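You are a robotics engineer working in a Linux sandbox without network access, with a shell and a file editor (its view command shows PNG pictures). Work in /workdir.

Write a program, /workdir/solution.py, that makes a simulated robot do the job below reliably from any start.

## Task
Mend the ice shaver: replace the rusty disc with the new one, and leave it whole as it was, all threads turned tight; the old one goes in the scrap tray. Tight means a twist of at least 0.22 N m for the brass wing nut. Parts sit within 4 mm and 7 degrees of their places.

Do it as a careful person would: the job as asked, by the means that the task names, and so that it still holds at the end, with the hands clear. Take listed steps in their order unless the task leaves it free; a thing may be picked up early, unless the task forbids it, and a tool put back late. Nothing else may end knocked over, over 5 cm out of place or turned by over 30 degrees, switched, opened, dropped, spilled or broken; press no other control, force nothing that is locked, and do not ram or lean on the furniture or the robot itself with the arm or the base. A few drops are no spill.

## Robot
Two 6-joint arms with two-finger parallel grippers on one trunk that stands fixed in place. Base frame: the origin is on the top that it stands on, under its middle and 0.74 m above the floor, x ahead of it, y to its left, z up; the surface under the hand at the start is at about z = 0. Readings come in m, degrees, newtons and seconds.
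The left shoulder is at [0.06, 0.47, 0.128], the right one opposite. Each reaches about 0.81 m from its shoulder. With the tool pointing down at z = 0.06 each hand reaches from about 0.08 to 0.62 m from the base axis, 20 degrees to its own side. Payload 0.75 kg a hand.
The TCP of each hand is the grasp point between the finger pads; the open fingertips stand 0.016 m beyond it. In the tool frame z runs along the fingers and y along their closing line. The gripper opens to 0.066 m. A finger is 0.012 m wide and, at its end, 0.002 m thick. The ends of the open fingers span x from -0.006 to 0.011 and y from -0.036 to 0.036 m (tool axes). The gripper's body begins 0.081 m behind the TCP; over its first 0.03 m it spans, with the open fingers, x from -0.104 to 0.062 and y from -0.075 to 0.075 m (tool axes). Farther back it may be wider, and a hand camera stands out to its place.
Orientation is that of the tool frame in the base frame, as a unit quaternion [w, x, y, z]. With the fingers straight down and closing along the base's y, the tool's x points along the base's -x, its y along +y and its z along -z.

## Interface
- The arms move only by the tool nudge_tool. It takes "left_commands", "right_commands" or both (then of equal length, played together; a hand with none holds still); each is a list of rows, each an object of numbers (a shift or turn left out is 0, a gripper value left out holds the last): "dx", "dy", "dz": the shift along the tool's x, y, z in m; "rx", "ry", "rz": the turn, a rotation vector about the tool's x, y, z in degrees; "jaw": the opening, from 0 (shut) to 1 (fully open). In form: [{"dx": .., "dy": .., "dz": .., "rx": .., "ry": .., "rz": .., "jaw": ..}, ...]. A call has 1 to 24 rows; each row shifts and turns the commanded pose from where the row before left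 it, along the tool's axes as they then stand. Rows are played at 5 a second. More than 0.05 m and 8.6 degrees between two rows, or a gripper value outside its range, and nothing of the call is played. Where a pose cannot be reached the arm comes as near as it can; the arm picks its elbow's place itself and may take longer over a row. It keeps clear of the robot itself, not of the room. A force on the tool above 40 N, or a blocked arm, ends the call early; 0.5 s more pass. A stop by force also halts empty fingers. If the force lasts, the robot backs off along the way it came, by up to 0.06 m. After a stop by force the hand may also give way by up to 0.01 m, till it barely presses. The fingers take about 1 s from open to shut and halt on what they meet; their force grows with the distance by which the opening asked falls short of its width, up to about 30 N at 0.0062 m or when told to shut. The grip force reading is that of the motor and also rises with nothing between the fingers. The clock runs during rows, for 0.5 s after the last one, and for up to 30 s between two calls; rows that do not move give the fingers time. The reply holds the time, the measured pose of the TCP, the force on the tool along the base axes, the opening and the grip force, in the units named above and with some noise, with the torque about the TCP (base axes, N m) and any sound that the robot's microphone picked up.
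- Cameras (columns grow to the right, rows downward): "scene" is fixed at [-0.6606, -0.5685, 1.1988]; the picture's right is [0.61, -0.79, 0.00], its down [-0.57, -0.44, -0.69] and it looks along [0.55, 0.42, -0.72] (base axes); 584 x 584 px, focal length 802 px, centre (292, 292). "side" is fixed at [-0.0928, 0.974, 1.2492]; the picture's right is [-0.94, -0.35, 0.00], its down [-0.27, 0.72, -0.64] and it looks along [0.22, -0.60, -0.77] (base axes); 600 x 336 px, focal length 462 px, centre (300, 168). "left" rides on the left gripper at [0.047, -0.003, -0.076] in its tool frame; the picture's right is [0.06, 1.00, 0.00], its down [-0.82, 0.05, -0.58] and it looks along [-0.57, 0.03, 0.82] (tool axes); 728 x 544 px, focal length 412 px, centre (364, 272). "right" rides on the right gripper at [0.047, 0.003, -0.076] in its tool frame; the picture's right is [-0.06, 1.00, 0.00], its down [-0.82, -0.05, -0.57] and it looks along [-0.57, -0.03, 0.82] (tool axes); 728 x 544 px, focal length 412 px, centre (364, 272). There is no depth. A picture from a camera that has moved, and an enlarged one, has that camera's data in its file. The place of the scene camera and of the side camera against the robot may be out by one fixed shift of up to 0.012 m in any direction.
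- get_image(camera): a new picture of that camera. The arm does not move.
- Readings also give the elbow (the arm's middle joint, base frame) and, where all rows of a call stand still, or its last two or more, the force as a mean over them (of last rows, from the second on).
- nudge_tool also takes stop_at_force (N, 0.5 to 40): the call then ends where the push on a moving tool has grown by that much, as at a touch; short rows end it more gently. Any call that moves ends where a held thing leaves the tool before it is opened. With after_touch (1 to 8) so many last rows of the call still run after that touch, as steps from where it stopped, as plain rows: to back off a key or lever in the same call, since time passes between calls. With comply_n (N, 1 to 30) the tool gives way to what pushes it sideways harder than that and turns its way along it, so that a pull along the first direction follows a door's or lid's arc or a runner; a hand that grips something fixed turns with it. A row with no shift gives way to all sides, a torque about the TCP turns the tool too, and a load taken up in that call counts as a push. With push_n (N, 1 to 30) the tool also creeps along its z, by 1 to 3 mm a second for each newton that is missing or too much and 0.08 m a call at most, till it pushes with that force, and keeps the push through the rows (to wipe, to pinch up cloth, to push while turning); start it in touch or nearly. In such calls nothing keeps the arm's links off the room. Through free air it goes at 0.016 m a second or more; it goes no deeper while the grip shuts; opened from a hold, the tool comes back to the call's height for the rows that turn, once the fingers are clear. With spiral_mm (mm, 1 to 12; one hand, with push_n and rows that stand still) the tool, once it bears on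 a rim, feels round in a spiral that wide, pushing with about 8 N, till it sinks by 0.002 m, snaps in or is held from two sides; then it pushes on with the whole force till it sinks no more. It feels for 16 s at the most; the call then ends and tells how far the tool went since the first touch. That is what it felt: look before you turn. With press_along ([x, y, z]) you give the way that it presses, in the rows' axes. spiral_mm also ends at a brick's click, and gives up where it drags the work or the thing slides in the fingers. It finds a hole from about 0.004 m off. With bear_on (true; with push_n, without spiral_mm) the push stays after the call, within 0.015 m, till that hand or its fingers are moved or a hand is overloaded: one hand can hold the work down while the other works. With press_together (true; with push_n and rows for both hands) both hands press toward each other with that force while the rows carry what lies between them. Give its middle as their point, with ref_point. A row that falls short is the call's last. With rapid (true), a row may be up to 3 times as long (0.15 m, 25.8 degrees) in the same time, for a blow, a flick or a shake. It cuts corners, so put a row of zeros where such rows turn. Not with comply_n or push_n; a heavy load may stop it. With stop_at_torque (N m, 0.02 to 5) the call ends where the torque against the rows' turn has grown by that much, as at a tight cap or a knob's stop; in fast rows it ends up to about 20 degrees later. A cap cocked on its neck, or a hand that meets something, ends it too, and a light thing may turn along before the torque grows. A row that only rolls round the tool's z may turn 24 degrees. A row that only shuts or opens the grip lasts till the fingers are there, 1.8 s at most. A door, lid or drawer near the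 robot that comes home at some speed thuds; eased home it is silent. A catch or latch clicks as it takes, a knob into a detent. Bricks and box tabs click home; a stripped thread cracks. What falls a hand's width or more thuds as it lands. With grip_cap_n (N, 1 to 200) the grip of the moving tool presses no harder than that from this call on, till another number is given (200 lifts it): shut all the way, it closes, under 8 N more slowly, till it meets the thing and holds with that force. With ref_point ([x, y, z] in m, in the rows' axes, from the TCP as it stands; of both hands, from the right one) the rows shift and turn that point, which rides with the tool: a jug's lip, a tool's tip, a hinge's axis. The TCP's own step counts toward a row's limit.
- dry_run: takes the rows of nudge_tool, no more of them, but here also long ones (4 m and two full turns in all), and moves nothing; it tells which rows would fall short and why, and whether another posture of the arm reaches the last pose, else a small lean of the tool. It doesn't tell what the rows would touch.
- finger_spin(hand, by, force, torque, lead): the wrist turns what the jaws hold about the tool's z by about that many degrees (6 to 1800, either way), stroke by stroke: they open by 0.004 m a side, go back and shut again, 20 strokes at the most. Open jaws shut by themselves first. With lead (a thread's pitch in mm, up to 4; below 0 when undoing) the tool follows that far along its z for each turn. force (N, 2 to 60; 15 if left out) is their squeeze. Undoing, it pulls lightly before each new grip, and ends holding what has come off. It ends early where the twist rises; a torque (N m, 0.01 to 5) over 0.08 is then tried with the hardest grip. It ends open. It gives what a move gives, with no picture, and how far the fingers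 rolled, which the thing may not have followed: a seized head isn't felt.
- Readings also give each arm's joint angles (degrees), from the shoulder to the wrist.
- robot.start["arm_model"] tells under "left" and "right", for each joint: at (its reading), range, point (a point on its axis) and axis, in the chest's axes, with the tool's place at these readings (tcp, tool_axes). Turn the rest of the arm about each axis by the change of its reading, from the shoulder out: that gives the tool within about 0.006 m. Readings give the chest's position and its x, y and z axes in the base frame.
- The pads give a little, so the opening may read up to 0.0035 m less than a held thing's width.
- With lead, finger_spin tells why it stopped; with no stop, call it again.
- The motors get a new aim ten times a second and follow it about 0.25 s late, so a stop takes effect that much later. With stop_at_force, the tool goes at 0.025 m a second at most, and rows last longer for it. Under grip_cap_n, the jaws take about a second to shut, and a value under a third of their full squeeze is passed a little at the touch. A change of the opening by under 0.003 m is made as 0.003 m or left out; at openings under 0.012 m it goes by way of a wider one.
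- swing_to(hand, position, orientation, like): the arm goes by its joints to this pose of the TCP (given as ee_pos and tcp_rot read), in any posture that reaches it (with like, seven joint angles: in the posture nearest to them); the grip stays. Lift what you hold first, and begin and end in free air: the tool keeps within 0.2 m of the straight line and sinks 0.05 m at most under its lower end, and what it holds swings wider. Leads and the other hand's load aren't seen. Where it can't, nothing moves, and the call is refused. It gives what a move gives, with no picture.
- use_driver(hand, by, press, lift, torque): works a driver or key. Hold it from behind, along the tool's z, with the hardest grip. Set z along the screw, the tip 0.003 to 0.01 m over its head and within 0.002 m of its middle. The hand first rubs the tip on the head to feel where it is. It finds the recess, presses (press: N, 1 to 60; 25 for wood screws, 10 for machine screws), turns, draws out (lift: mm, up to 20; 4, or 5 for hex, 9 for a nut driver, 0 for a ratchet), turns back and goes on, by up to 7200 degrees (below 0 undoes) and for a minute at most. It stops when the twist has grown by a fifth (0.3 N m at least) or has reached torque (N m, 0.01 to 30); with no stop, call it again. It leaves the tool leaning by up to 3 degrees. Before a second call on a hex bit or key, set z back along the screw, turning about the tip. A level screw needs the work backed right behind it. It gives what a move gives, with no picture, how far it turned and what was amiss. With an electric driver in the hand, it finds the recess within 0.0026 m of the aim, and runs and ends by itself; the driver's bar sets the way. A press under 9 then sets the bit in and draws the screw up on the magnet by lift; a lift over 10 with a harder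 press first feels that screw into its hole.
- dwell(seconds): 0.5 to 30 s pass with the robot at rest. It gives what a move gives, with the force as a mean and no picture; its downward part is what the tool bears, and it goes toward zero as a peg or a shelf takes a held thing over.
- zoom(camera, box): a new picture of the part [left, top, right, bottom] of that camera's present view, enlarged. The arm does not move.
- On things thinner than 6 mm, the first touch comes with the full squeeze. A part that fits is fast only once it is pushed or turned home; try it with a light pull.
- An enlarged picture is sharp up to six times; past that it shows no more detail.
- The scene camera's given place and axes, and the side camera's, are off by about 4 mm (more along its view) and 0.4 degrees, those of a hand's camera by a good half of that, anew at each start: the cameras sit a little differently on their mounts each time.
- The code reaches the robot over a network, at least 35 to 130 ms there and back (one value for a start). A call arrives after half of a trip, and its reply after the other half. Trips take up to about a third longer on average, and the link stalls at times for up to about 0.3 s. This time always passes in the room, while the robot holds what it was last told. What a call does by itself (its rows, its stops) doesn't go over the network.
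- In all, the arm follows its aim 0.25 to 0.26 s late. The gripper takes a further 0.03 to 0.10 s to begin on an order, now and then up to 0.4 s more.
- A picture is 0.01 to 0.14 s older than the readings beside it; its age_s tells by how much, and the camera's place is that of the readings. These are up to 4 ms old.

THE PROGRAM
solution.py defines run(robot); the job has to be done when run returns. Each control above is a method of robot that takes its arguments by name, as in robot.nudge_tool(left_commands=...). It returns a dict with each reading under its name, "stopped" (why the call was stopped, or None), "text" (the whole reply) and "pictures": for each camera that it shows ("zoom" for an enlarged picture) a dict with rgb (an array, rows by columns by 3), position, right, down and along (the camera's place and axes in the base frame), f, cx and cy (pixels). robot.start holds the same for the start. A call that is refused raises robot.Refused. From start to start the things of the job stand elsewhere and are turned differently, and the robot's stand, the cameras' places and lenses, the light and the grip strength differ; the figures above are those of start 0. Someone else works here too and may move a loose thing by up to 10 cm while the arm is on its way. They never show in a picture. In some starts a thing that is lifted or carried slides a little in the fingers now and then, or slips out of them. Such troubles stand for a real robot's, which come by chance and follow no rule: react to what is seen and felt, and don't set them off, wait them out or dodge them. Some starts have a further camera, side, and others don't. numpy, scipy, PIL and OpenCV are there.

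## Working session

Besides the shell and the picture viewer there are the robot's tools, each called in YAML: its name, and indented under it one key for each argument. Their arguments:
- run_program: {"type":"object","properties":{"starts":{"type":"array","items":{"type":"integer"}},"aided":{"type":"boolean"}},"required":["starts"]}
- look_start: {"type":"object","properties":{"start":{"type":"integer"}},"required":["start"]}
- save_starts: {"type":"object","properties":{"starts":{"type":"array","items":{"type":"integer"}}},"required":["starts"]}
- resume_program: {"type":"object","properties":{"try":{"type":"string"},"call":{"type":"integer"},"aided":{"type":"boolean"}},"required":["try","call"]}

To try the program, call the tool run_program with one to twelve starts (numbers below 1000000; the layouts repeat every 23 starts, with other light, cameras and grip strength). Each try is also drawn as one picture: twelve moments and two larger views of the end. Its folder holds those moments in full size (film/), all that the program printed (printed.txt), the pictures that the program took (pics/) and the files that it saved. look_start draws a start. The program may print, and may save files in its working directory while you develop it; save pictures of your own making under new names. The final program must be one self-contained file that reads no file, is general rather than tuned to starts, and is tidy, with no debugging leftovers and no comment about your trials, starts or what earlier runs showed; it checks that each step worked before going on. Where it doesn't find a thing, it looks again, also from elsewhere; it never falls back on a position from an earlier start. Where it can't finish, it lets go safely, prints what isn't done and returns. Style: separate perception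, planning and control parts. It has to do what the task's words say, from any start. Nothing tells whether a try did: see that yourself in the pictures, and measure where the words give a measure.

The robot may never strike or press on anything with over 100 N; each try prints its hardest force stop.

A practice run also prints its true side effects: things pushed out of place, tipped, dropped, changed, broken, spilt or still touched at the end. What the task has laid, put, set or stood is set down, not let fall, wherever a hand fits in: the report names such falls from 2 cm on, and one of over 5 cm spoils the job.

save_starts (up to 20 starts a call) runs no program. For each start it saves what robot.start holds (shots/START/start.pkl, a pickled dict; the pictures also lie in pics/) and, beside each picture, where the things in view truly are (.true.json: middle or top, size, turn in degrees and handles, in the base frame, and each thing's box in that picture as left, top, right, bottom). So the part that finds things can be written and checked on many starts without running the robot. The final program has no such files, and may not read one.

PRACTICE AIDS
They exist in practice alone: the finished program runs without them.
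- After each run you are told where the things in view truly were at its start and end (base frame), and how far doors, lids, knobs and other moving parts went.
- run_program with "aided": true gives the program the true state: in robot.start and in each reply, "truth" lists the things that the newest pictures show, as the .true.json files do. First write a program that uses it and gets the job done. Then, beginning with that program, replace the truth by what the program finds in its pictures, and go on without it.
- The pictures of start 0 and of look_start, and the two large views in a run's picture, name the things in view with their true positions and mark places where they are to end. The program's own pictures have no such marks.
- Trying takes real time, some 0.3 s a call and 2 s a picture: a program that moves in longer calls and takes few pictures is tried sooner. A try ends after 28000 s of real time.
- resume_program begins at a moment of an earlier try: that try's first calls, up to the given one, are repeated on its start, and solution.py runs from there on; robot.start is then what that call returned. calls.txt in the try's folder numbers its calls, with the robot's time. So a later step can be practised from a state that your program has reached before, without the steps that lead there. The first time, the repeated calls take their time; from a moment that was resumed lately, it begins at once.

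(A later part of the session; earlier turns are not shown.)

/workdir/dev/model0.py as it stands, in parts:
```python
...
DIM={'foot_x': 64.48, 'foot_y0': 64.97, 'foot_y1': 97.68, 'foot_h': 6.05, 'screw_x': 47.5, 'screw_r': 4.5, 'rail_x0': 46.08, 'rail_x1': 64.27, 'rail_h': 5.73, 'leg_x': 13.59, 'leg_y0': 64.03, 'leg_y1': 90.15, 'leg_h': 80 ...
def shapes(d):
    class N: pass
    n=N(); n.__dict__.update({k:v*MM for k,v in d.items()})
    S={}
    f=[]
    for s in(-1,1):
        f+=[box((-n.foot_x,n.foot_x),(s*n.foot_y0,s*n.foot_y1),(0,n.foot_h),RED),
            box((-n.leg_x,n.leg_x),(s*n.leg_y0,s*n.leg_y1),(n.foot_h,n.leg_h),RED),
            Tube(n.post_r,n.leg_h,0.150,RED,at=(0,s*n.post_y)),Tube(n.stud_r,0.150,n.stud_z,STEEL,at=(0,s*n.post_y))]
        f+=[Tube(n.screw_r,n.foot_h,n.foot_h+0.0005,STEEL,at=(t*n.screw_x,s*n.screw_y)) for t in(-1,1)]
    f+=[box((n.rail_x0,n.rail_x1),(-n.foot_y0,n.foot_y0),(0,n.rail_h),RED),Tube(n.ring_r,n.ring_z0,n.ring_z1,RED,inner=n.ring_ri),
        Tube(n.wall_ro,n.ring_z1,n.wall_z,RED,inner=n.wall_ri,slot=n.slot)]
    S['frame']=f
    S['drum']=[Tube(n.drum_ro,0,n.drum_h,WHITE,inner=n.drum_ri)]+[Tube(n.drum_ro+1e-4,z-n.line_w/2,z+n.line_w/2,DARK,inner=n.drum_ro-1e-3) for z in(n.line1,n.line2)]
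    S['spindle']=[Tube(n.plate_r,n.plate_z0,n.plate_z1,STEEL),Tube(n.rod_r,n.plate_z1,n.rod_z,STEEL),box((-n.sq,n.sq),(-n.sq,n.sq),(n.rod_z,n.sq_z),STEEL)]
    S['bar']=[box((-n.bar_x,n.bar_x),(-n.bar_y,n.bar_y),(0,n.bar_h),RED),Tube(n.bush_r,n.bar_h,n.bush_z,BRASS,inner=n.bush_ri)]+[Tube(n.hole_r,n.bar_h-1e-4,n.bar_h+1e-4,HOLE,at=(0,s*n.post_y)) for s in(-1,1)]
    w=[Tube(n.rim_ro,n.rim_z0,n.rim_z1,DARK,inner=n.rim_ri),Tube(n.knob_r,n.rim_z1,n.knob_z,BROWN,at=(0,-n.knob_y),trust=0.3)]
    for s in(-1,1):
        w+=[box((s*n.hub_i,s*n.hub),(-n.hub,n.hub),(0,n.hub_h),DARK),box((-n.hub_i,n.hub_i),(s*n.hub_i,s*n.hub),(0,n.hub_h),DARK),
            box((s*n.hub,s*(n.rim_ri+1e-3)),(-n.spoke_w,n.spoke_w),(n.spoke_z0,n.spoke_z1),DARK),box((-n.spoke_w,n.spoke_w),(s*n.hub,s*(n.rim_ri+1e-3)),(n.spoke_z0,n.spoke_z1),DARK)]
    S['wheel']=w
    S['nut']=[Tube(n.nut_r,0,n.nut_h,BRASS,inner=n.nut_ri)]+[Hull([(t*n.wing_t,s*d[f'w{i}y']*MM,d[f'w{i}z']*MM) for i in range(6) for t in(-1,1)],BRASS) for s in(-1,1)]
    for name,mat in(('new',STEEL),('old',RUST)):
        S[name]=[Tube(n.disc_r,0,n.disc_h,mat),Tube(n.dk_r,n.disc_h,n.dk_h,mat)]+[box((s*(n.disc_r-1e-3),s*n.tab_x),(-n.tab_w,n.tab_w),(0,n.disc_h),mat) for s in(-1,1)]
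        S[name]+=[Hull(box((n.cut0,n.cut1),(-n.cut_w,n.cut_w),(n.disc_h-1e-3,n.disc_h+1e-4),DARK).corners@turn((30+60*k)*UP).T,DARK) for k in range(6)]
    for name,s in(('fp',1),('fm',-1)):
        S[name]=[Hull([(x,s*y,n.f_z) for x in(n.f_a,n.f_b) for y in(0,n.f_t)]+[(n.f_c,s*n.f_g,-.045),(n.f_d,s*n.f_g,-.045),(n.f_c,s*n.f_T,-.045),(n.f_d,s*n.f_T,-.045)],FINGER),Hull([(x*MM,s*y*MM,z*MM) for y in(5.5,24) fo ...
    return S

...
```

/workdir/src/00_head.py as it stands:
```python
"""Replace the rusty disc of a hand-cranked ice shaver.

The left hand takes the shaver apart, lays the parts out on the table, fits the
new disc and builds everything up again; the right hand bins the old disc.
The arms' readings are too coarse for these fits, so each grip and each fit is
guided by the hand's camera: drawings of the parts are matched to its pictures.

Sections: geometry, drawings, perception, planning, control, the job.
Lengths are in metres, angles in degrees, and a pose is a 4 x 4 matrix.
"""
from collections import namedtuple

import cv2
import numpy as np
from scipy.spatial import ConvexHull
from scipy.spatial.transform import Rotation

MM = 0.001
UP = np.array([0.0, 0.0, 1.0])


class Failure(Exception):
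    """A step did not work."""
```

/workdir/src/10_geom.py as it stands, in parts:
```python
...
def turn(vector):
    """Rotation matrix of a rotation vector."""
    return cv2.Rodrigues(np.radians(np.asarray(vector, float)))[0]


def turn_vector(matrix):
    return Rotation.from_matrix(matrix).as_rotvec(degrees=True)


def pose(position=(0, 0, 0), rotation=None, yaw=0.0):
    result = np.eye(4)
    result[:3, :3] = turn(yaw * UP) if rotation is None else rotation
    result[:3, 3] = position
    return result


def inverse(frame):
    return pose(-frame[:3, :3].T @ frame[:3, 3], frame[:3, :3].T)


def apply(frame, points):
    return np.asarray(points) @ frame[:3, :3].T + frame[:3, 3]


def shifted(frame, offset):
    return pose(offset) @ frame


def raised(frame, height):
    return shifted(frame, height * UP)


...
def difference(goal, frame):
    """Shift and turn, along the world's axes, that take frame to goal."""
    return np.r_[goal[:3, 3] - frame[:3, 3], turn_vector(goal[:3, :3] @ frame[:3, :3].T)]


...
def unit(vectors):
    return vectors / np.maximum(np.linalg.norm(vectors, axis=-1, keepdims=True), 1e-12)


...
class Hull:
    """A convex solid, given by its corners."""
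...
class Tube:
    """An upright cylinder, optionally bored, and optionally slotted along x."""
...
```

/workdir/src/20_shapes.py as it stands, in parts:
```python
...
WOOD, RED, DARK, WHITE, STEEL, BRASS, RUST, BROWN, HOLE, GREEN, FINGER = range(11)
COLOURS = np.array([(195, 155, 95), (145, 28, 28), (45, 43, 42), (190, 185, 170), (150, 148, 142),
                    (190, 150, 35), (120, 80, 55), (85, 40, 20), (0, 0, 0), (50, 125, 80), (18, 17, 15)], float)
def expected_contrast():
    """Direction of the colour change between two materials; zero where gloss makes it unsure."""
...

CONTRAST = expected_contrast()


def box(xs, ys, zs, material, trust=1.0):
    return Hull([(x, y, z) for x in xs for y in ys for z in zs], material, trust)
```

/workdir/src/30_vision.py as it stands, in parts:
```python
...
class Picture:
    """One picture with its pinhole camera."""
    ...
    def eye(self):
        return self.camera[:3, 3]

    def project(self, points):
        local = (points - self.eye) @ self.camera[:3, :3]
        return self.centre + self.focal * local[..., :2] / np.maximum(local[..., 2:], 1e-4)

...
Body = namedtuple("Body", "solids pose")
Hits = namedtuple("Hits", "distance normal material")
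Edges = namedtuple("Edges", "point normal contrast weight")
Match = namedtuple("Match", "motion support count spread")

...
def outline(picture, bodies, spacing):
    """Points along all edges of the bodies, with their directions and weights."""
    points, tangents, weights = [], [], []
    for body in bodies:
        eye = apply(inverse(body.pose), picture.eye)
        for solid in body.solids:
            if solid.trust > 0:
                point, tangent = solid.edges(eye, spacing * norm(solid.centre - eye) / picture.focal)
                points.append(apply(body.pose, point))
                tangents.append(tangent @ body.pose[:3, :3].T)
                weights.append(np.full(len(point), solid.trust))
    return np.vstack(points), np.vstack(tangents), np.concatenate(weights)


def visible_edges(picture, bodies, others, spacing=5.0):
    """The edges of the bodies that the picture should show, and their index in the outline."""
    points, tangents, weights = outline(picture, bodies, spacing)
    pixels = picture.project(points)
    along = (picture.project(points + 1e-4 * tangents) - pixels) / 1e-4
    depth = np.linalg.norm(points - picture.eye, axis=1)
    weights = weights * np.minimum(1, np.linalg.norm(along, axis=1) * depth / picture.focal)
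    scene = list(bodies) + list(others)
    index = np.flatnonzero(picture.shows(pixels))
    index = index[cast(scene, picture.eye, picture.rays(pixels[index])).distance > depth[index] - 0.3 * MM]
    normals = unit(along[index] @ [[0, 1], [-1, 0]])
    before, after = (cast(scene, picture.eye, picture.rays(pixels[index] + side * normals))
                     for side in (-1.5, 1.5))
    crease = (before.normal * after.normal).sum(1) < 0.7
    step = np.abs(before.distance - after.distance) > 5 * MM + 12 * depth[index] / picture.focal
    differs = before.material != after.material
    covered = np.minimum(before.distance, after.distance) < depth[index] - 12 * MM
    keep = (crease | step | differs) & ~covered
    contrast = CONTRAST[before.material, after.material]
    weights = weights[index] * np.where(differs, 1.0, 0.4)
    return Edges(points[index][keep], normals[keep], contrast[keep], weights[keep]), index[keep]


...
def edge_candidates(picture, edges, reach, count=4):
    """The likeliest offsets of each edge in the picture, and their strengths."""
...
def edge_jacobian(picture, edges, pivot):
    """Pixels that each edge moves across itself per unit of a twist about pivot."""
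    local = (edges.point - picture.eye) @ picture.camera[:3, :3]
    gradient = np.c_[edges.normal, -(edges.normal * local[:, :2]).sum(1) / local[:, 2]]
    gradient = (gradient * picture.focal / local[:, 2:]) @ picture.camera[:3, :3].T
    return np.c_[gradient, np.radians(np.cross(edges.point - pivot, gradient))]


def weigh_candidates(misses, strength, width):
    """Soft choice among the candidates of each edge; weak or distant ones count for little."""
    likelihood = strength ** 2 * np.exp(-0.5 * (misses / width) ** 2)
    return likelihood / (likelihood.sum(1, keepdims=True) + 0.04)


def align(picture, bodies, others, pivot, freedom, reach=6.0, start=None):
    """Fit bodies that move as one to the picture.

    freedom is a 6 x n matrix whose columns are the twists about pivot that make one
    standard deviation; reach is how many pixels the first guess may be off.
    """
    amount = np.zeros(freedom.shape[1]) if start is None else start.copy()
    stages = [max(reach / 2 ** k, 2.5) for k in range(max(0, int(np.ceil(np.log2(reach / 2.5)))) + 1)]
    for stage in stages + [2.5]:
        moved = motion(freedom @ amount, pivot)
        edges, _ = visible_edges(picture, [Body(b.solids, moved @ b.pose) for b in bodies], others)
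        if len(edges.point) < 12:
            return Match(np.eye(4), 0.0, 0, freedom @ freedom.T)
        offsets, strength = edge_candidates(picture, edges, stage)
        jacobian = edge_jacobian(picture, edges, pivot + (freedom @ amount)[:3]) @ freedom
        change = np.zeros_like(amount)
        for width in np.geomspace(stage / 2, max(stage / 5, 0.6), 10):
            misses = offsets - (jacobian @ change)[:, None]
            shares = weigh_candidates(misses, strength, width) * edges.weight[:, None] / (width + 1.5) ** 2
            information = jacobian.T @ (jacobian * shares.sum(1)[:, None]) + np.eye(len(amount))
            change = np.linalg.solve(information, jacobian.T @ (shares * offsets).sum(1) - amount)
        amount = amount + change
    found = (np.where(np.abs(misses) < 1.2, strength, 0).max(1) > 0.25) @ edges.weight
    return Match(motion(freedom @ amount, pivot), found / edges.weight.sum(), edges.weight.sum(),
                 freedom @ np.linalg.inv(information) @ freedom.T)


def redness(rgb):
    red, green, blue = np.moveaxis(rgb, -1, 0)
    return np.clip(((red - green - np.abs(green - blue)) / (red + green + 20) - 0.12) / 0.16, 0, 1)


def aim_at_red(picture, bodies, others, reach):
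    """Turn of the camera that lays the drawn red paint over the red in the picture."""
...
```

View /tmp/a.png

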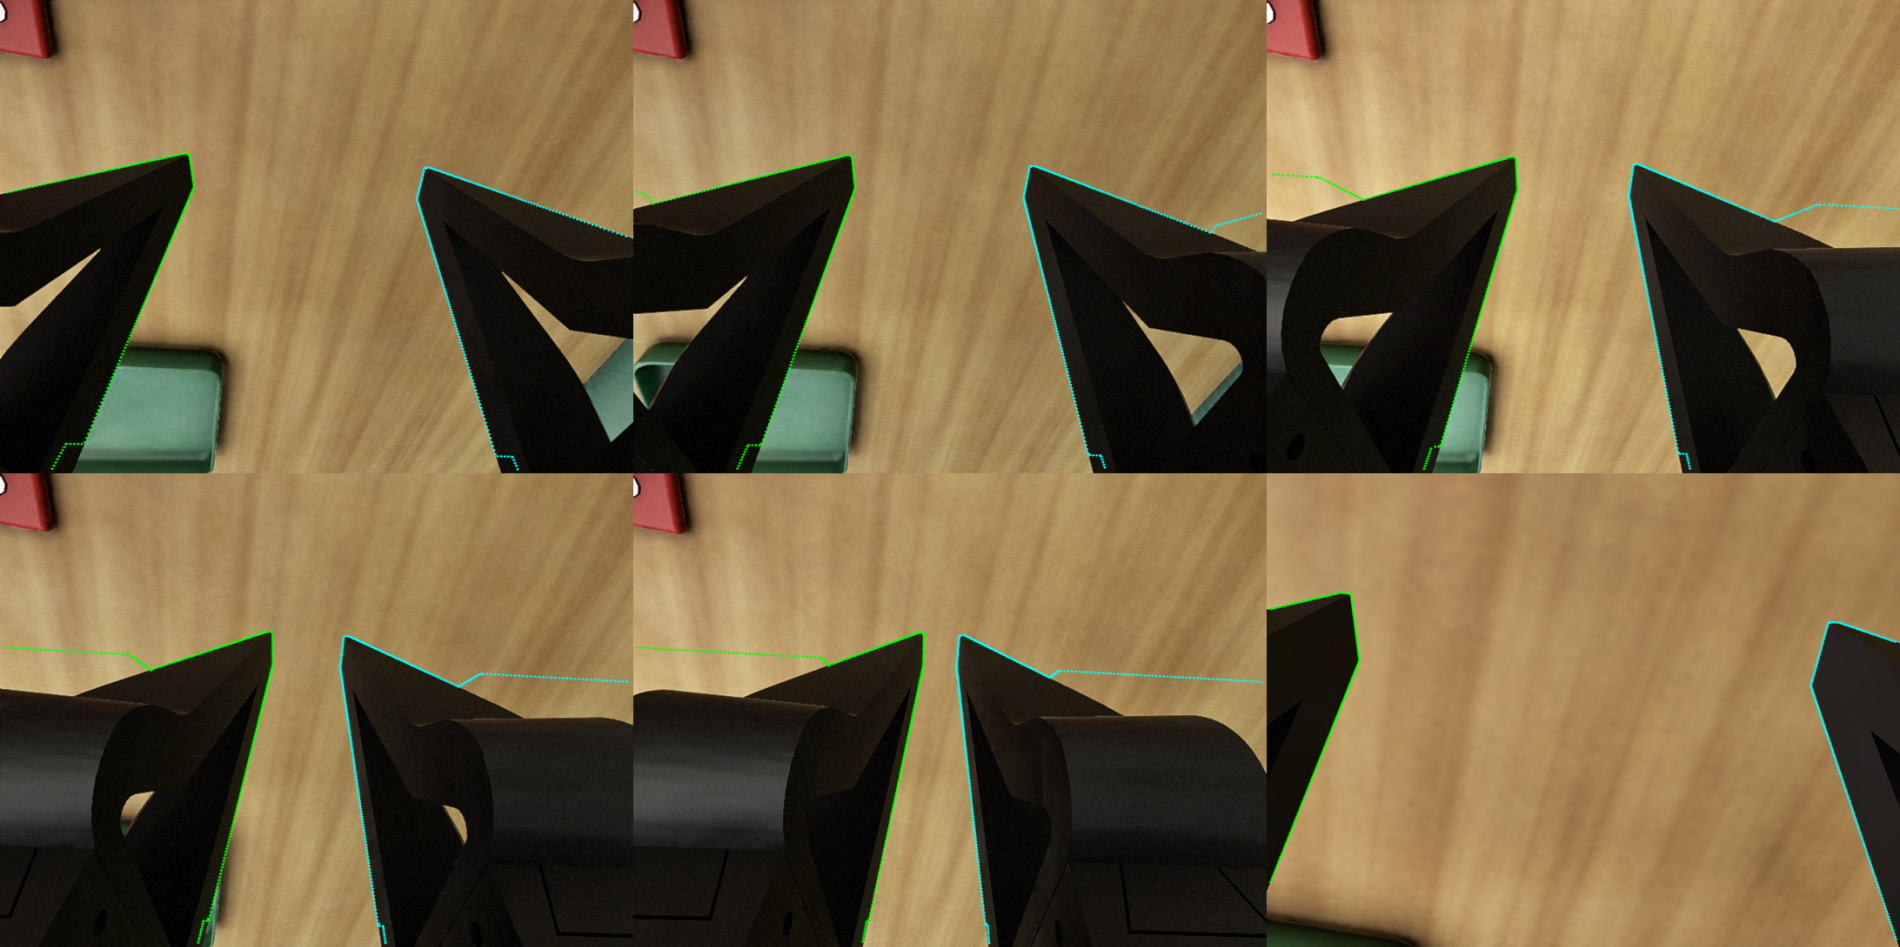

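```bash
cd /workdir; python3 - <<'E'
s=open('src/30_vision.py').read()
a=s.index('def align('); b=s.index('def redness(')
new='''class Mover:
    """Bodies and cameras that a fit may move as one.

    freedom is a 6 x n matrix; each column is a twist about pivot of one standard deviation.
    """

    def __init__(self, pivot, freedom, bodies=(), pictures=()):
        self.pivot, self.freedom = np.array(pivot, float), np.asarray(freedom, float)
        self.bodies, self.pictures = list(bodies), list(pictures)
        self.amount = np.zeros(self.freedom.shape[1])
        self.spread = self.freedom @ self.freedom.T

    @property
    def motion(self):
        return motion(self.freedom @ self.amount, self.pivot)


def loose(shift, angle):
    """Freedom to shift and turn every way; each is one value or one for each axis."""
    return np.diag(np.r_[np.broadcast_to(shift, 3), np.broadcast_to(angle, 3)])


def moved(frame, movers):
    for mover in reversed(movers):
        frame = mover.motion @ frame
    return frame


def fit(pictures, scene, names, movers, reach=6.0):
    """Move the movers until the named bodies of the scene match the pictures.

    reach is how many pixels the first guess may be off.  Returns for each name the
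    share of its edges that was found and how many were expected.
    """
    stages = [max(reach / 2 ** k, 2.5) for k in range(max(0, int(np.ceil(np.log2(reach / 2.5)))) + 1)]
    bounds = np.cumsum([len(mover.amount) for mover in movers])[:-1]
    for stage in stages + [2.5]:
        bodies = {name: Body(body.solids, moved(body.pose, [m for m in movers if name in m.bodies]))
                  for name, body in scene.items()}
        rows = []
        for picture in pictures:
            view = picture.seen_from(moved(picture.camera, [m for m in movers if picture in m.pictures]))
            edges, _ = visible_edges(view, [bodies[name] for name in names],
                                     [body for name, body in bodies.items() if name not in names])
            if len(edges.point):
                blocks = []
                for mover in movers:
                    sign = np.array([(name in mover.bodies) - (picture in mover.pictures) for name in names])
                    jacobian = edge_jacobian(view, edges, apply(mover.motion, mover.pivot))
                    blocks.append(sign[edges.owner, None] * (jacobian @ mover.freedom))
                rows.append((np.hstack(blocks), *edge_candidates(view, edges, stage), edges.weight, edges.owner))
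        if not rows:
            return {name: Support(0.0, 0.0) for name in names}
        jacobian, offsets, strength, weight, owner = map(np.concatenate, zip(*rows))
        amount = np.concatenate([mover.amount for mover in movers])
        change = np.zeros_like(amount)
        for width in np.geomspace(stage / 2, max(stage / 5, 0.6), 10):
            misses = offsets - (jacobian @ change)[:, None]
            shares = weigh_candidates(misses, strength, width) * weight[:, None] / (width + 1.5) ** 2
            information = jacobian.T @ (jacobian * shares.sum(1)[:, None]) + np.eye(len(amount))
            change = np.linalg.solve(information, jacobian.T @ (shares * offsets).sum(1) - amount)
        covariance = np.linalg.inv(information)
        for mover, index in zip(movers, np.split(np.arange(len(amount)), bounds)):
            mover.amount = (amount + change)[index]
            mover.spread = mover.freedom @ covariance[np.ix_(index, index)] @ mover.freedom.T
    found = weight * (np.where(np.abs(misses) < 1.2, strength, 0).max(1) > 0.25)
    expected = [weight[owner == k].sum() for k in range(len(names))]
    return {name: Support(found[owner == k].sum() / (expected[k] + 1e-9), expected[k])
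            for k, name in enumerate(names)}


def overall(supports):
    """The supports of several bodies taken together."""
    count = sum(support.count for support in supports)
    return Support(sum(support.share * support.count for support in supports) / (count + 1e-9), count)


'''
s=s[:a]+new+s[b:]
s=s.replace('''Edges = namedtuple("Edges", "point normal contrast weight")
Match = namedtuple("Match", "motion support count spread")''','''Edges = namedtuple("Edges", "point normal contrast weight owner")
Support = namedtuple("Support", "share count")''')
s=s.replace('''    def project(self, points):''','''    def seen_from(self, camera):
        """The same picture with its camera at another pose."""
        other = copy.copy(self)
        other.camera = camera
        return other

    def project(self, points):''')
s=s.replace('''    """Points along all edges of the bodies, with their directions and weights."""
    points, tangents, weights = [], [], []
    for body in bodies:''','''    """Points along all edges of the bodies, with their directions, weights and owners."""
    rows = []
    for owner, body in enumerate(bodies):''')
s=s.replace('''                points.append(apply(body.pose, point))
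                tangents.append(tangent @ body.pose[:3, :3].T)
                weights.append(np.full(len(point), solid.trust))
    return np.vstack(points), np.vstack(tangents), np.concatenate(weights)''','''                rows.append((apply(body.pose, point), tangent @ body.pose[:3, :3].T,
                             np.full(len(point), solid.trust), np.full(len(point), owner)))
    return [np.concatenate(column) for column in zip(*rows)]''')
s=s.replace("points, tangents, weights = outline(picture, bodies, spacing)","points, tangents, weights, owners = outline(picture, bodies, spacing)")
s=s.replace('''    contrast = CONTRAST[before.material, after.material]
    weights = weights[index] * np.where(differs, 1.0, 0.4)
    return Edges(points[index][keep], normals[keep], contrast[keep], weights[keep]), index[keep]''','''    weights = weights[index] * CLARITY[before.material, after.material]
    keep &= weights > 0
    edges = (points[index], normals, CONTRAST[before.material, after.material], weights, owners[index])
    return Edges(*(column[keep] for column in edges)), index[keep]''')
s=s.replace("keep = (crease | step | differs) & ~covered","keep = (crease | step | differs) & ~covered")
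open('src/30_vision.py','w').write(s)
s=open('src/00_head.py').read().replace("from collections import namedtuple","import copy\nfrom collections import namedtuple"); open('src/00_head.py','w').write(s)
s=open('src/20_shapes.py').read()
s=s.replace('''CONTRAST = expected_contrast()
''','''def expected_clarity():
    """How far an edge between two materials can be relied on."""
    table = 1 - 0.6 * np.eye(len(COLOURS))
    table[FINGER, FINGER] = 0
    table[FINGER, DARK] = table[DARK, FINGER] = 0.3
    return table


CONTRAST, CLARITY = expected_contrast(), expected_clarity()
''')
open('src/20_shapes.py','w').write(s)
s=open('dev/model0.py').read()
s=s.replace("((26,-45),(31,-50),(33,-58),(30,-72),(-20,-72),(-20,-45))","((22,-45),(27,-49),(29,-57),(27,-72),(-20,-72),(-20,-45))")
s+="DIM.update(f_b=-3.75,f_t=1.5,f_c=17.59,f_d=-26.47,f_g=6.07,f_T=28.96)\n"
open('dev/model0.py','w').write(s)
E
cat > /tmp/t6.py <<'E'
exec(open('/workdir/dev/lib.py').read()); exec(open('/workdir/dev/model0.py').read())
S=shapes(DIM); UPP=pose((0,0,1),turn([180,0,0]))
def rd(st,h='left'):
    q=st[h+'_tcp_rot']; return pose(st[h+'_ee_pos'],Rotation.from_quat([*q[1:],q[0]]).as_matrix())
for h in('left','right'):
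  out=[]; Ms=[]
  for st in range(23):
    s=pickle.load(open(f'/workdir/shots/{st}/start.pkl','rb'))
    M=inverse(rd(s,h))@Picture(s['pictures'][h]).camera; Ms.append(np.r_[M[:3,3],turn_vector(M[:3,:3])])
    p=Picture(s['pictures'][h],UPP@M)
    sc={'a':Body(S['fp'],UPP@pose((0,.033,0))),'b':Body(S['fm'],UPP@pose((0,-.033,0)))}
    m=Mover(p.eye,loose(.003,.3),pictures=[p]); r=fit([p],sc,['a','b'],[m],30)
    d=difference(inverse(UPP)@m.motion@p.camera,M)*[1e3,1e3,1e3,1,1,1]
    print(h,st,s['pictures'][h]['f'],d,round(overall(r.values()).share,2)); 
    if overall(r.values()).share>.8: out.append(d)
  print(np.mean(out,0),np.std(out,0),np.mean(Ms,0))
E
python3 /tmp/t6.py | cut -c1-120
```

```text
left 0 412.1 [-3.2833  0.8158 -0.0853  0.0557  0.5285 -0.383 ] 0.96
left 1 412.1 [-4.371   1.139   0.4853 -0.17    0.2964 -0.1821] 0.97
left 2 412.1 [-0.2685  0.6377  4.0529 -0.2665  0.621  -0.1361] 0.99
left 3 412.1 [-0.3393  3.2283 -1.7226 -0.0685  0.5811 -0.0375] 0.99
left 4 412.1 [-0.4162 -1.5343  0.0201 -0.0191  0.601  -0.2993] 0.97
left 5 412.1 [-2.0157 -2.7761 -3.3358 -0.1226  0.5882 -0.2345] 0.99
left 6 412.1 [-2.0459 -0.8599  1.4788 -0.2076  0.6294 -0.0473] 0.99
left 7 412.1 [-4.7676  0.2946 -0.5905 -0.1842  0.4904 -0.0377] 0.97
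left 8 412.1 [-4.2683 -1.8414  3.098  -0.0626  0.5372  0.1123] 0.98
left 9 412.1 [-3.5237 -1.4713  1.322   0.0051  0.3079 -0.053 ] 0.98
left 10 412.1 [-0.8245  2.3891 -0.846  -0.0275  0.6557 -0.0886] 0.97
left 11 412.1 [-2.5659  0.3617  0.9382 -0.0692  0.5983 -0.1506] 0.97
left 12 412.1 [-4.0473 -2.525  -1.6677 -0.0193  0.4718  0.0248] 0.97
left 13 412.1 [-0.6516 -0.3847 -0.7093 -0.0585  0.5207 -0.1054] 0.97
left 14 412.1 [-3.3523  1.7504  2.3353 -0.0642  0.6394 -0.1228] 0.98
left 15 412.1 [-2.6181  0.3737 -0.5127 -0.0065  0.6226  0.0634] 0.97
left 16 412.1 [-1.5797  0.2631 -0.9102 -0.0348  0.5712 -0.0296] 0.97
left 17 412.1 [-6.843   2.636   2.3545 -0.2472  0.3095  0.1501] 0.98
left 18 412.1 [-2.1849 -0.1113 -1.5718  0.1659  0.5265 -0.1079] 0.98
left 19 412.1 [-5.2484  0.9281  1.6067 -0.0814  0.7113  0.1564] 0.97
left 20 412.1 [-3.7589  2.1687 -1.0502  0.0511  0.5182 -0.1882] 0.98
left 21 412.1 [ 0.5386 -1.2936 -1.6414 -0.2744  0.6281 -0.0579] 0.97
left 22 412.1 [-0.7566 -0.8696  2.5538  0.0418  0.6157 -0.1407] 0.98
[-2.5736  0.1443  0.2436 -0.0724  0.5465 -0.0824] [1.8453 1.6063 1.8132 0.109  0.109  0.1297] [  0.0469  -0.003   -0.076
right 0 412.1 [-1.3425 -0.6447  0.8216  0.1835  0.2422 -0.109 ] 0.96
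right 1 412.1 [-0.8279  1.6853 -2.4335 -0.1016  0.5079  0.0156] 0.94
right 2 412.1 [-0.4688  0.2016 -2.8482 -0.143   0.4418  0.1511] 0.93
right 3 412.1 [-3.2523 -0.2653 -0.6585  0.0192  0.5844  0.1106] 0.91
right 4 412.1 [-5.242  -1.3092  5.5677  0.2167  0.385  -0.0132] 0.63
right 5 412.1 [-4.557   2.6638 -0.0197  0.1119  0.4525  0.0694] 0.93
right 6 412.1 [-4.9963  2.2278 -0.8586  0.1512  0.7047  0.0435] 0.89
right 7 412.1 [-4.324  -0.6856  0.7207  0.0726  0.4708  0.3281] 0.94
right 8 412.1 [-5.2623  3.2923 -0.1309  0.0437  0.4603 -0.1038] 0.98
right 9 412.1 [-5.4581  1.4233  2.0534  0.1154  0.3605  0.1544] 0.93
right 10 412.1 [-3.4343  0.7207  1.2834 -0.1405  0.3736  0.1995] 0.97
right 11 412.1 [-0.9787 -1.9547 -1.656   0.1085  0.4055  0.1225] 0.94
right 12 412.1 [-4.9303 -0.0796 -0.8363  0.1254  0.5806 -0.0739] 0.91
right 13 412.1 [0.5761 3.2673 0.162  0.0956 0.4623 0.0055] 0.94
right 14 412.1 [-2.1485 -0.6215 -1.1654  0.0454  0.4449  0.0902] 0.93
right 15 412.1 [-9.5433 -1.0405  8.0274  0.3477  0.3913 -0.1193] 0.61
right 16 412.1 [-2.6869  2.0014 -2.1024 -0.0091  0.4947 -0.1758] 0.89
right 17 412.1 [-3.8366 -2.4284 -0.0558  0.1058  0.5563  0.1637] 0.92
right 18 412.1 [-4.7378 -0.1666  0.4411  0.1746  0.5666 -0.1453] 0.91
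right 19 412.1 [-3.0805  1.6862 -0.1729 -0.099   0.6594  0.0954] 0.91
right 20 412.1 [-4.0785  1.1318  0.6975  0.3615  0.6054 -0.0188] 0.98
right 21 412.1 [-4.0265 -2.4607 -2.0112  0.1404  0.5566  0.0649] 0.94
right 22 412.1 [-4.244  -2.8748 -0.5646  0.2432  0.5834  0.0969] 0.93
[-3.2427  0.3867 -0.4445  0.0764  0.5007  0.0517] [1.7061 1.818  1.2432 0.123  0.1054 0.1216] [  0.0468   0.003   -0.075
```

```bash
cd /workdir; cat > /tmp/t7.py <<'E'
exec(open('/workdir/dev/lib.py').read()); exec(open('/workdir/dev/model0.py').read())
S=shapes(DIM)
M0=pose([.04695,-.00282,-.07615],turn([-28.05,-26.45,83.67]))
Mf=motion(np.array([-.0033,0,-.0002,0,.8,0]),M0[:3,3])@M0
print(apply(M0@inverse(Mf),S['fp'][0].corners)*1e3)
E
python3 /tmp/t7.py
cat >> src/20_shapes.py <<'E'


def block(xs, ys, zs, material, trust=1.0):
    """A box, in millimetres."""
    return box(*(np.array(span) * MM for span in (xs, ys, zs)), material, trust)


def lathe(outer, low, high, material, inner=0.0, at=(0, 0), slot=0.0, trust=1.0):
    """A tube, in millimetres."""
    return Tube(outer * MM, low * MM, high * MM, material, inner * MM, np.array(at) * MM, slot * MM, trust)


SIDES = (-1, 1)
POST = 78


def draw_frame():
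    solids = [block((46.1, 64.3), (-65, 65), (0, 5.8), RED), lathe(65.9, 70, 81.7, RED, inner=42),
              lathe(60.1, 81.7, 93.8, RED, inner=51.9, slot=17.6)]
    for s in SIDES:
        solids += [block((-64.5, 64.5), (s * 65, s * 97.7), (0, 6), RED),
                   block((-13.6, 13.6), (s * 64, s * 90.2), (6, 81), RED),
                   lathe(8.8, 81, 150, RED, at=(0, s * POST)), lathe(3.1, 150, 169, STEEL, at=(0, s * POST))]
        solids += [lathe(4.5, 6, 6.5, STEEL, at=(t * 47.5, s * 81.5)) for t in SIDES]
    return solids


def draw_disc(material):
    solids = [lathe(50, 0, 4, material), lathe(8, 4, 18, material)]
    solids += [block((s * 49, s * 60), (-6, 6), (0, 4), material) for s in SIDES]
    cut = block((12, 40), (-1, 1), (3, 4.1), DARK).corners
    return solids + [Hull(cut @ turn(angle * UP).T, DARK) for angle in range(30, 360, 60)]


def draw_drum():
    return [lathe(50.1, 0, 52, WHITE, inner=46.5)] + [
        lathe(50.2, z - 0.95, z + 0.95, DARK, inner=49) for z in (14.8, 36.9)]


def draw_spindle():
    return [lathe(44.6, 8, 12.6, STEEL), lathe(6, 12.6, 93, STEEL),
            block((-3.5, 3.5), (-3.5, 3.5), (93, 109), STEEL)]


def draw_bar():
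    return [block((-13.85, 13.85), (-92, 92), (0, 11.9), RED), lathe(12.9, 11.9, 26.1, BRASS, inner=7.4)] + [
        lathe(4, 11.8, 12, HOLE, at=(0, s * POST)) for s in SIDES]


def draw_nut():
    wing = [(6, 1.9), (16.85, 7.75), (19.8, 15.35), (16.9, 22.4), (11.05, 21.6), (6, 9)]
    return [lathe(8.1, 0, 10.7, BRASS, inner=4.8)] + [
        Hull(np.array([(t * 1.7, s * y, z) for y, z in wing for t in SIDES]) * MM, BRASS) for s in SIDES]


def draw_wheel():
    solids = [lathe(49.9, 2, 11.4, DARK, inner=40.3), lathe(7.8, 11.4, 38.5, BROWN, at=(0, -41.9), trust=0.3)]
    for s in SIDES:
        solids += [block((s * 4.45, s * 13.5), (-13.5, 13.5), (0, 17.6), DARK),
                   block((-4.45, 4.45), (s * 4.45, s * 13.5), (0, 17.6), DARK),
                   block((s * 13.5, s * 41), (-4.5, 4.5), (4, 9.2), DARK),
                   block((-4.5, 4.5), (s * 13.5, s * 41), (4, 9.2), DARK)]
    return solids


def draw_finger(side):
    """One finger in the tool's axes, with the jaws shut."""
    blade = [(x, y, z) for x, z in ((8.4, 16.1), (-1.7, 16.0)) for y in (0, 1.5)]
    blade += [(x, y, z) for x, z in ((20.5, -45.2), (-23.6, -45.8)) for y in (6.07, 29)]
    root = [(x, y, z) for y in (5.5, 24) for x, z in ((25, -45), (30, -49), (32, -57), (30, -72), (-17, -72), (-17, -45))]
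    return [Hull(np.array(corners) * [1, side, 1] * MM, FINGER, trust) for corners, trust in ((blade, 1), (root, 0))]


FRAME = draw_frame()
FINGERS = {side: draw_finger(side) for side in SIDES}
E
cat > /tmp/t8.py <<'E'
exec(open('/workdir/dev/lib.py').read())
def rd(st,h='left'):
    q=st[h+'_tcp_rot']; return pose(st[h+'_ee_pos'],Rotation.from_quat([*q[1:],q[0]]).as_matrix())
M0=pose([.04695,-.00282,-.07615],turn([-28.05,-26.45,83.67]))
C=pose((0.13,0.1,0)); UPP=pose((0,0,1),turn([180,0,0]))
sc0={'frame':Body(FRAME,C),'drum':Body(draw_drum(),raised(C,.086)),'spindle':Body(draw_spindle(),raised(C,.092)),'bar':Body(draw_bar(),raised(C,.15)),
 'wheel':Body(draw_wheel(),raised(C,.185)@pose(rotation=turn([1.36,0,0]))),'n1':Body(draw_nut(),C@pose((0,.078,.1623))),'n2':Body(draw_nut(),C@pose((0,-.078,.1623))),'old':Body(draw_disc(RUST),raised(C,.082))}
data={}
for st in (3,4,10):
    shots=pickle.load(open(f'/workdir/runs/007_start{st}/shots.pkl','rb'))
    M=M0
    for reach in(25,8):
      ps=[];sc={}
      for i,s in enumerate(shots[:10]):
        T=shifted(UPP,(i,0,0)); w=s['state']['left_grip_width']; ps.append(Picture(s['pic'],T@M))
        # each picture its own copy of the fingers
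      Js=[]
      for s in shots[:10:2]:
        w=s['state']['left_grip_width']; p=Picture(s['pic'],UPP@M); sc={k:Body(FINGERS[k],UPP@pose((0,k*w/2,0))) for k in SIDES}
        m=Mover(p.eye,loose(.003,.15),pictures=[p]); fit([p],sc,SIDES,[m],reach); Js.append(difference(inverse(UPP)@m.motion@p.camera,M))
      print(np.array(Js)*[1e3,1e3,1e3,1,1,1]) if reach==8 else 0
      M=motion(np.mean(Js,0),M[:3,3])@M
    rows=[]
    for s in shots[14:]:
        T=rd(s['state']); p=Picture(s['pic'],T@M)
        F={k:Body(FINGERS[k],T@pose((0,k*.033,0))) for k in SIDES}
        d=aim_at_red(p,list(sc0.values()),list(F.values()),70)
        for reach in(16,5):
            p.camera=d@T@M; F={k:Body(FINGERS[k],d@T@pose((0,k*.033,0))) for k in SIDES}
            m=Mover(p.eye,loose(.01,3),pictures=[p],bodies=SIDES); r=fit([p],{**sc0,**F},list(sc0),[m],reach); d=m.motion@d
        rows.append(dict(true=d@T,read=T,state=s['state'],cmd=s['cmd'],sup=overall(r.values()),spread=m.spread))
    print(st,[round(r['sup'].share,2) for r in rows]); print(np.sqrt(np.diag(m.spread)))
    data[st]=(M,rows,pickle.load(open(f'/workdir/runs/007_start{st}/arm.pkl','rb')))
for v in data.values():
    for r in v[1]: r['sup']=tuple(r['sup'])
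pickle.dump(data,open('/tmp/kin.pkl','wb'))
E
time python3 /tmp/t8.py
```

```text
[[  8.4072  -0.      16.1709]
 [  8.4072   1.5     16.1709]
 [ -1.7418  -0.      16.0291]
 [ -1.7418   1.5     16.0291]
 [ 20.4548   6.07   -45.1669]
 [-23.6009   6.07   -45.7821]
 [ 20.4548  28.96   -45.1669]
 [-23.6009  28.96   -45.7821]]
[[ 0.3589 -0.0523 -0.7462 -0.0134 -0.0493 -0.0131]
 [ 0.2405 -0.0621 -0.5229 -0.0183 -0.0276 -0.0275]
 [ 0.3091 -0.0549 -0.7698 -0.0098 -0.0046 -0.0404]
 [ 0.1499 -0.056  -0.349  -0.0114  0.0053 -0.0449]
 [-0.4291 -0.0156  1.0483  0.0059 -0.0047 -0.0323]]
3 [np.float64(0.87), np.float64(0.85), np.float64(0.88), np.float64(0.86), np.float64(0.87), np.float64(0.91), np.float64(0.88), np.float64(0.92), np.float64(0.86), np.float64(0.91), np.float64(0.9), np.float64(0.93), np.float64(0.91), np.float64(0.87), np.float64(0.88), np.float64(0.87), np.float64(0.87), np.float64(0.87), np.float64(0.89), np.float64(0.93), np.float64(0.87), np.float64(0.94), np.float64(0.87), np.float64(0.93), np.float64(0.86), np.float64(0.92), np.float64(0.87), np.float64(0.87), np.float64(0.87), np.float64(0.9), np.float64(0.86), np.float64(0.85), np.float64(0.87), np.float64(0.9), np.float64(0.92), np.float64(0.88), np.float64(0.88), np.float64(0.87), np.float64(0.87), np.float64(0.91)]
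[0.0002 0.0003 0.0002 0.0498 0.0604 0.0876]
[[ 0.0007 -0.1754  0.0404 -0.0543 -0.0297 -0.102 ]
 [ 0.0537 -0.1746 -0.162  -0.0532 -0.0074 -0.0969]
 [ 0.1625 -0.1593 -0.4736 -0.0438  0.0163 -0.0813]
 [-0.2932 -0.0864  0.6483 -0.0325  0.0204 -0.0607]
 [ 0.1977 -0.081  -0.4978 -0.0295  0.0267 -0.0184]]
4 [np.float64(0.87), np.float64(0.86), np.float64(0.89), np.float64(0.88), np.float64(0.87), np.float64(0.92), np.float64(0.87), np.float64(0.93), np.float64(0.88), np.float64(0.9), np.float64(0.89), np.float64(0.91), np.float64(0.89), np.float64(0.87), np.float64(0.87), np.float64(0.86), np.float64(0.86), np.float64(0.9), np.float64(0.89), np.float64(0.92), np.float64(0.88), np.float64(0.93), np.float64(0.87), np.float64(0.93), np.float64(0.89), np.float64(0.92), np.float64(0.89), np.float64(0.88), np.float64(0.87), np.float64(0.89), np.float64(0.87), np.float64(0.86), np.float64(0.9), np.float64(0.87), np.float64(0.93), np.float64(0.87), np.float64(0.89), np.float64(0.9), np.float64(0.85), np.float64(0.9)]
[0.0003 0.0003 0.0002 0.0533 0.0625 0.0948]
[[ 0.0767 -0.0556 -0.1992 -0.0245 -0.0093 -0.0056]
 [ 0.058  -0.0556 -0.2221 -0.0239  0.0141 -0.0161]
 [ 0.031  -0.0615 -0.1898 -0.0185  0.033  -0.0363]
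 [ 0.0045 -0.0635 -0.1225 -0.0215  0.0381 -0.0394]
 [-0.272  -0.0105  0.6038 -0.0007  0.033  -0.0269]]
10 [np.float64(0.9), np.float64(0.88), np.float64(0.9), np.float64(0.89), np.float64(0.89), np.float64(0.92), np.float64(0.9), np.float64(0.93), np.float64(0.88), np.float64(0.92), np.float64(0.91), np.float64(0.92), np.float64(0.93), np.float64(0.9), np.float64(0.89), np.float64(0.9), np.float64(0.88), np.float64(0.91), np.float64(0.92), np.float64(0.93), np.float64(0.91), np.float64(0.93), np.float64(0.89), np.float64(0.94), np.float64(0.9), np.float64(0.93), np.float64(0.9), np.float64(0.89), np.float64(0.88), np.float64(0.9), np.float64(0.88), np.float64(0.86), np.float64(0.9), np.float64(0.9), np.float64(0.93), np.float64(0.89), np.float64(0.89), np.float64(0.88), np.float64(0.89), np.float64(0.93)]
[0.0003 0.0003 0.0002 0.0535 0.062  0.0952]
real	0m33.417s
user	0m45.517s
sys	0m0.317s
```

```bash
cd /workdir; cat > /tmp/t9.py <<'E'
exec(open('/workdir/dev/lib.py').read())
from scipy.optimize import least_squares
data=pickle.load(open('/tmp/kin.pkl','rb'))
J6=[0,1,3,4,5,6]
class K:
    def __init__(s,am):
        s.at=np.array(am['at'])[J6]; s.p=np.array(am['point'])[J6]+[0,0,.128]; s.a=unit(np.array(am['axis'])[J6])
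        s.T=pose(np.array(am['tcp'])+[0,0,0.128],Rotation.from_matrix(np.array(am['tool_axes']).T).as_matrix())
    def chain(s,q):
        T=np.eye(4);P=[];A=[]
        for a,p,ax,x in zip(s.at,s.p,s.a,q):
            P.append(apply(T,p));A.append(T[:3,:3]@ax); T=T@motion(np.r_[0,0,0,ax*(x-a)],p)
        return T@s.T,np.array(P),np.array(A)
    def fk(s,q): return s.chain(q)[0]
    def jac(s,q):
        T,P,A=s.chain(q); return np.r_[np.radians(np.cross(A,T[:3,3]-P)).T,A.T]
    def ik(s,T,q):
        q=q.copy()
        for i in range(6): q+=np.linalg.solve(s.jac(q),difference(T,s.fk(q)))
        return q
import matplotlib; matplotlib.use('Agg')
E
python3 -c "import matplotlib" ; sed -i '$d' /tmp/t9.py; cat >> /tmp/t9.py <<'E'
for st,(M,rows,am) in data.items():
    k=K(am['left']); print('start',st)
    out=[]; prev=None
    for r in rows:
        q=np.array(r['state']['left_joint angles'])[J6]; qt=k.ik(r['true'],q); qc=k.ik(pose(*r['cmd']),q)
        T,P,A=k.chain(q)
        out.append(np.r_[q,qt-q,qc-q]); 
    out=np.array(out)
    if st==3:
        for o in out[:22]: print(o[:6].round(0),o[6:12].round(2),o[12:].round(2))
    print('mean',out[:,6:12].mean(0),'std',out[:,6:12].std(0)); print('cmd-q mean',out[:,12:].mean(0),'std',out[:,12:].std(0))
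E
python3 /tmp/t9.py
```

```text
start 3
[ 69. -22. 103.   0.  95. -20.] [ 1.57  1.1  -0.68 -4.89  0.51 -0.8 ] [-0.59 -0.71  0.    0.98  0.09 -0.87]
[ 67. -13.  96.   2.  94. -43.] [ 1.54  0.99 -0.64 -4.84  0.4  -0.77] [-0.61  0.2  -0.94  0.71  0.13 -0.86]
[ 75. -12.  94.   1.  94. -23.] [ 1.41  0.97 -0.67 -4.82  0.4  -0.82] [-0.58  0.13 -0.99  0.88  0.36 -0.43]
[ 63.  -2.  75.   1. 107. -75.] [ 1.52  1.2  -1.1  -4.88  0.74 -0.71] [-0.54  0.25 -0.76  0.46  0.08 -0.69]
[ 67. -22. 100.   1. 100. -36.] [ 1.51  1.08 -0.71 -4.89  0.47 -0.81] [-0.72 -0.52 -0.08  0.75  0.08 -0.76]
[ 88.   8.  68.  -5. 105.  88.] [ 1.44  1.05 -1.02 -4.92  0.54 -0.92] [-0.28 -0.34 -0.54  0.84  0.16 -0.15]
[ 78.  -6.  82.  -1. 104.  -8.] [ 1.42  1.06 -0.81 -4.82  0.5  -0.94] [-0.63 -1.   -0.01  0.71  0.33 -0.73]
[ 92.  -6.  82.  -1. 105.  72.] [ 1.43  0.99 -0.76 -4.98  0.5  -0.97] [-0.48 -0.11 -0.79  0.65  0.09 -0.09]
[ 83. -19.  94.  -1. 103.   7.] [ 1.31  1.   -0.52 -4.84  0.29 -0.85] [-1.17 -0.67  0.01  1.05  0.09 -0.99]
[ 95. -16.  97.  -5.  97.  53.] [ 1.25  0.86 -0.48 -4.89  0.2  -1.14] [-0.48 -0.17 -0.12  0.76  0.01 -0.3 ]
[ 72. -12.  87.   1. 102. -31.] [ 1.43  0.96 -0.71 -4.85  0.41 -0.81] [-1.04 -0.03 -0.69  0.84  0.31 -0.82]
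[ 92.   8.  63.  -2. 109.  94.] [ 1.51  1.13 -1.05 -4.92  0.59 -0.94] [-0.47 -0.27 -0.6   1.04  0.05 -0.16]
[ 83.  -2.  78.  -1. 102.   6.] [ 1.4   1.05 -0.93 -4.81  0.6  -0.88] [-0.59 -1.09 -0.07  0.88 -0.04 -0.46]
[ 68.   4.  78.   2.  99. -92.] [ 1.54  1.3  -1.26 -4.9   0.82 -0.79] [-0.44 -0.26 -0.17  0.86 -0.3  -0.61]
[ 71. -20.  97.   1. 100. -24.] [ 1.5   1.12 -0.71 -4.91  0.54 -0.91] [-0.4  -0.93  0.41  0.66  0.05 -0.08]
[ 65.  -4.  86.  -0.  99. -60.] [ 1.48  1.14 -0.9  -4.84  0.61 -0.84] [-0.62  0.12 -0.63  0.79  0.15 -0.42]
[ 73. -17.  94.   1. 101. -27.] [ 1.4   0.98 -0.58 -4.82  0.29 -0.93] [-0.56 -0.85  0.18  0.84  0.05 -0.26]
[ 71. -12.  87.   0. 103. -29.] [ 1.5   1.   -0.67 -4.89  0.38 -0.79] [-0.67 -0.02 -0.6   0.71  0.15 -0.28]
[ 76.  -7.  87.   2.  95. -30.] [ 1.44  1.09 -0.89 -4.93  0.64 -0.87] [-0.34 -0.07 -0.27  0.85  0.28 -0.57]
[ 94. -11.  88.  -3. 103.  64.] [ 1.34  0.97 -0.59 -4.84  0.36 -1.01] [-0.51 -1.07 -0.73  0.84  0.21 -0.36]
[ 74. -12.  93.   0.  98. -33.] [ 1.45  0.95 -0.66 -4.9   0.42 -0.8 ] [-0.64  0.07 -0.07  0.8  -0.09 -0.58]
[91. -7. 90. -4. 96. 59.] [ 1.4   0.91 -0.6  -4.84  0.42 -0.96] [-0.3  -0.13 -0.91  0.76  0.32 -0.07]
mean [ 1.4582  1.0408 -0.7779 -4.8751  0.486  -0.8651] std [0.0818 0.0998 0.2045 0.0425 0.1445 0.0892]
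cmd-q mean [-0.5984 -0.3981 -0.4155  0.7671  0.1287 -0.3742] std [0.2302 0.4495 0.4632 0.134  0.1965 0.3256]
start 4
mean [ 0.187  -0.1319  0.1443  0.2924 -0.2625  0.6728] std [0.1132 0.0762 0.1017 0.0689 0.0963 0.1134]
cmd-q mean [-0.5054 -0.3264 -0.2156  0.5993 -0.0004 -0.2212] std [0.2508 0.4789 0.3586 0.1509 0.2113 0.3523]
start 10
mean [-0.4464  0.2313  0.0805  1.0192  0.8403 -0.8619] std [0.135  0.0964 0.1911 0.0709 0.1448 0.1106]
cmd-q mean [-0.5739 -0.3604 -0.2401  0.6365  0.0164 -0.2418] std [0.2052 0.4088 0.4556 0.1244 0.2335 0.3124]Traceback (most recent call last):
  File "<string>", line 1, in <module>
    import matplotlib
ModuleNotFoundError: No module named 'matplotlib'
```

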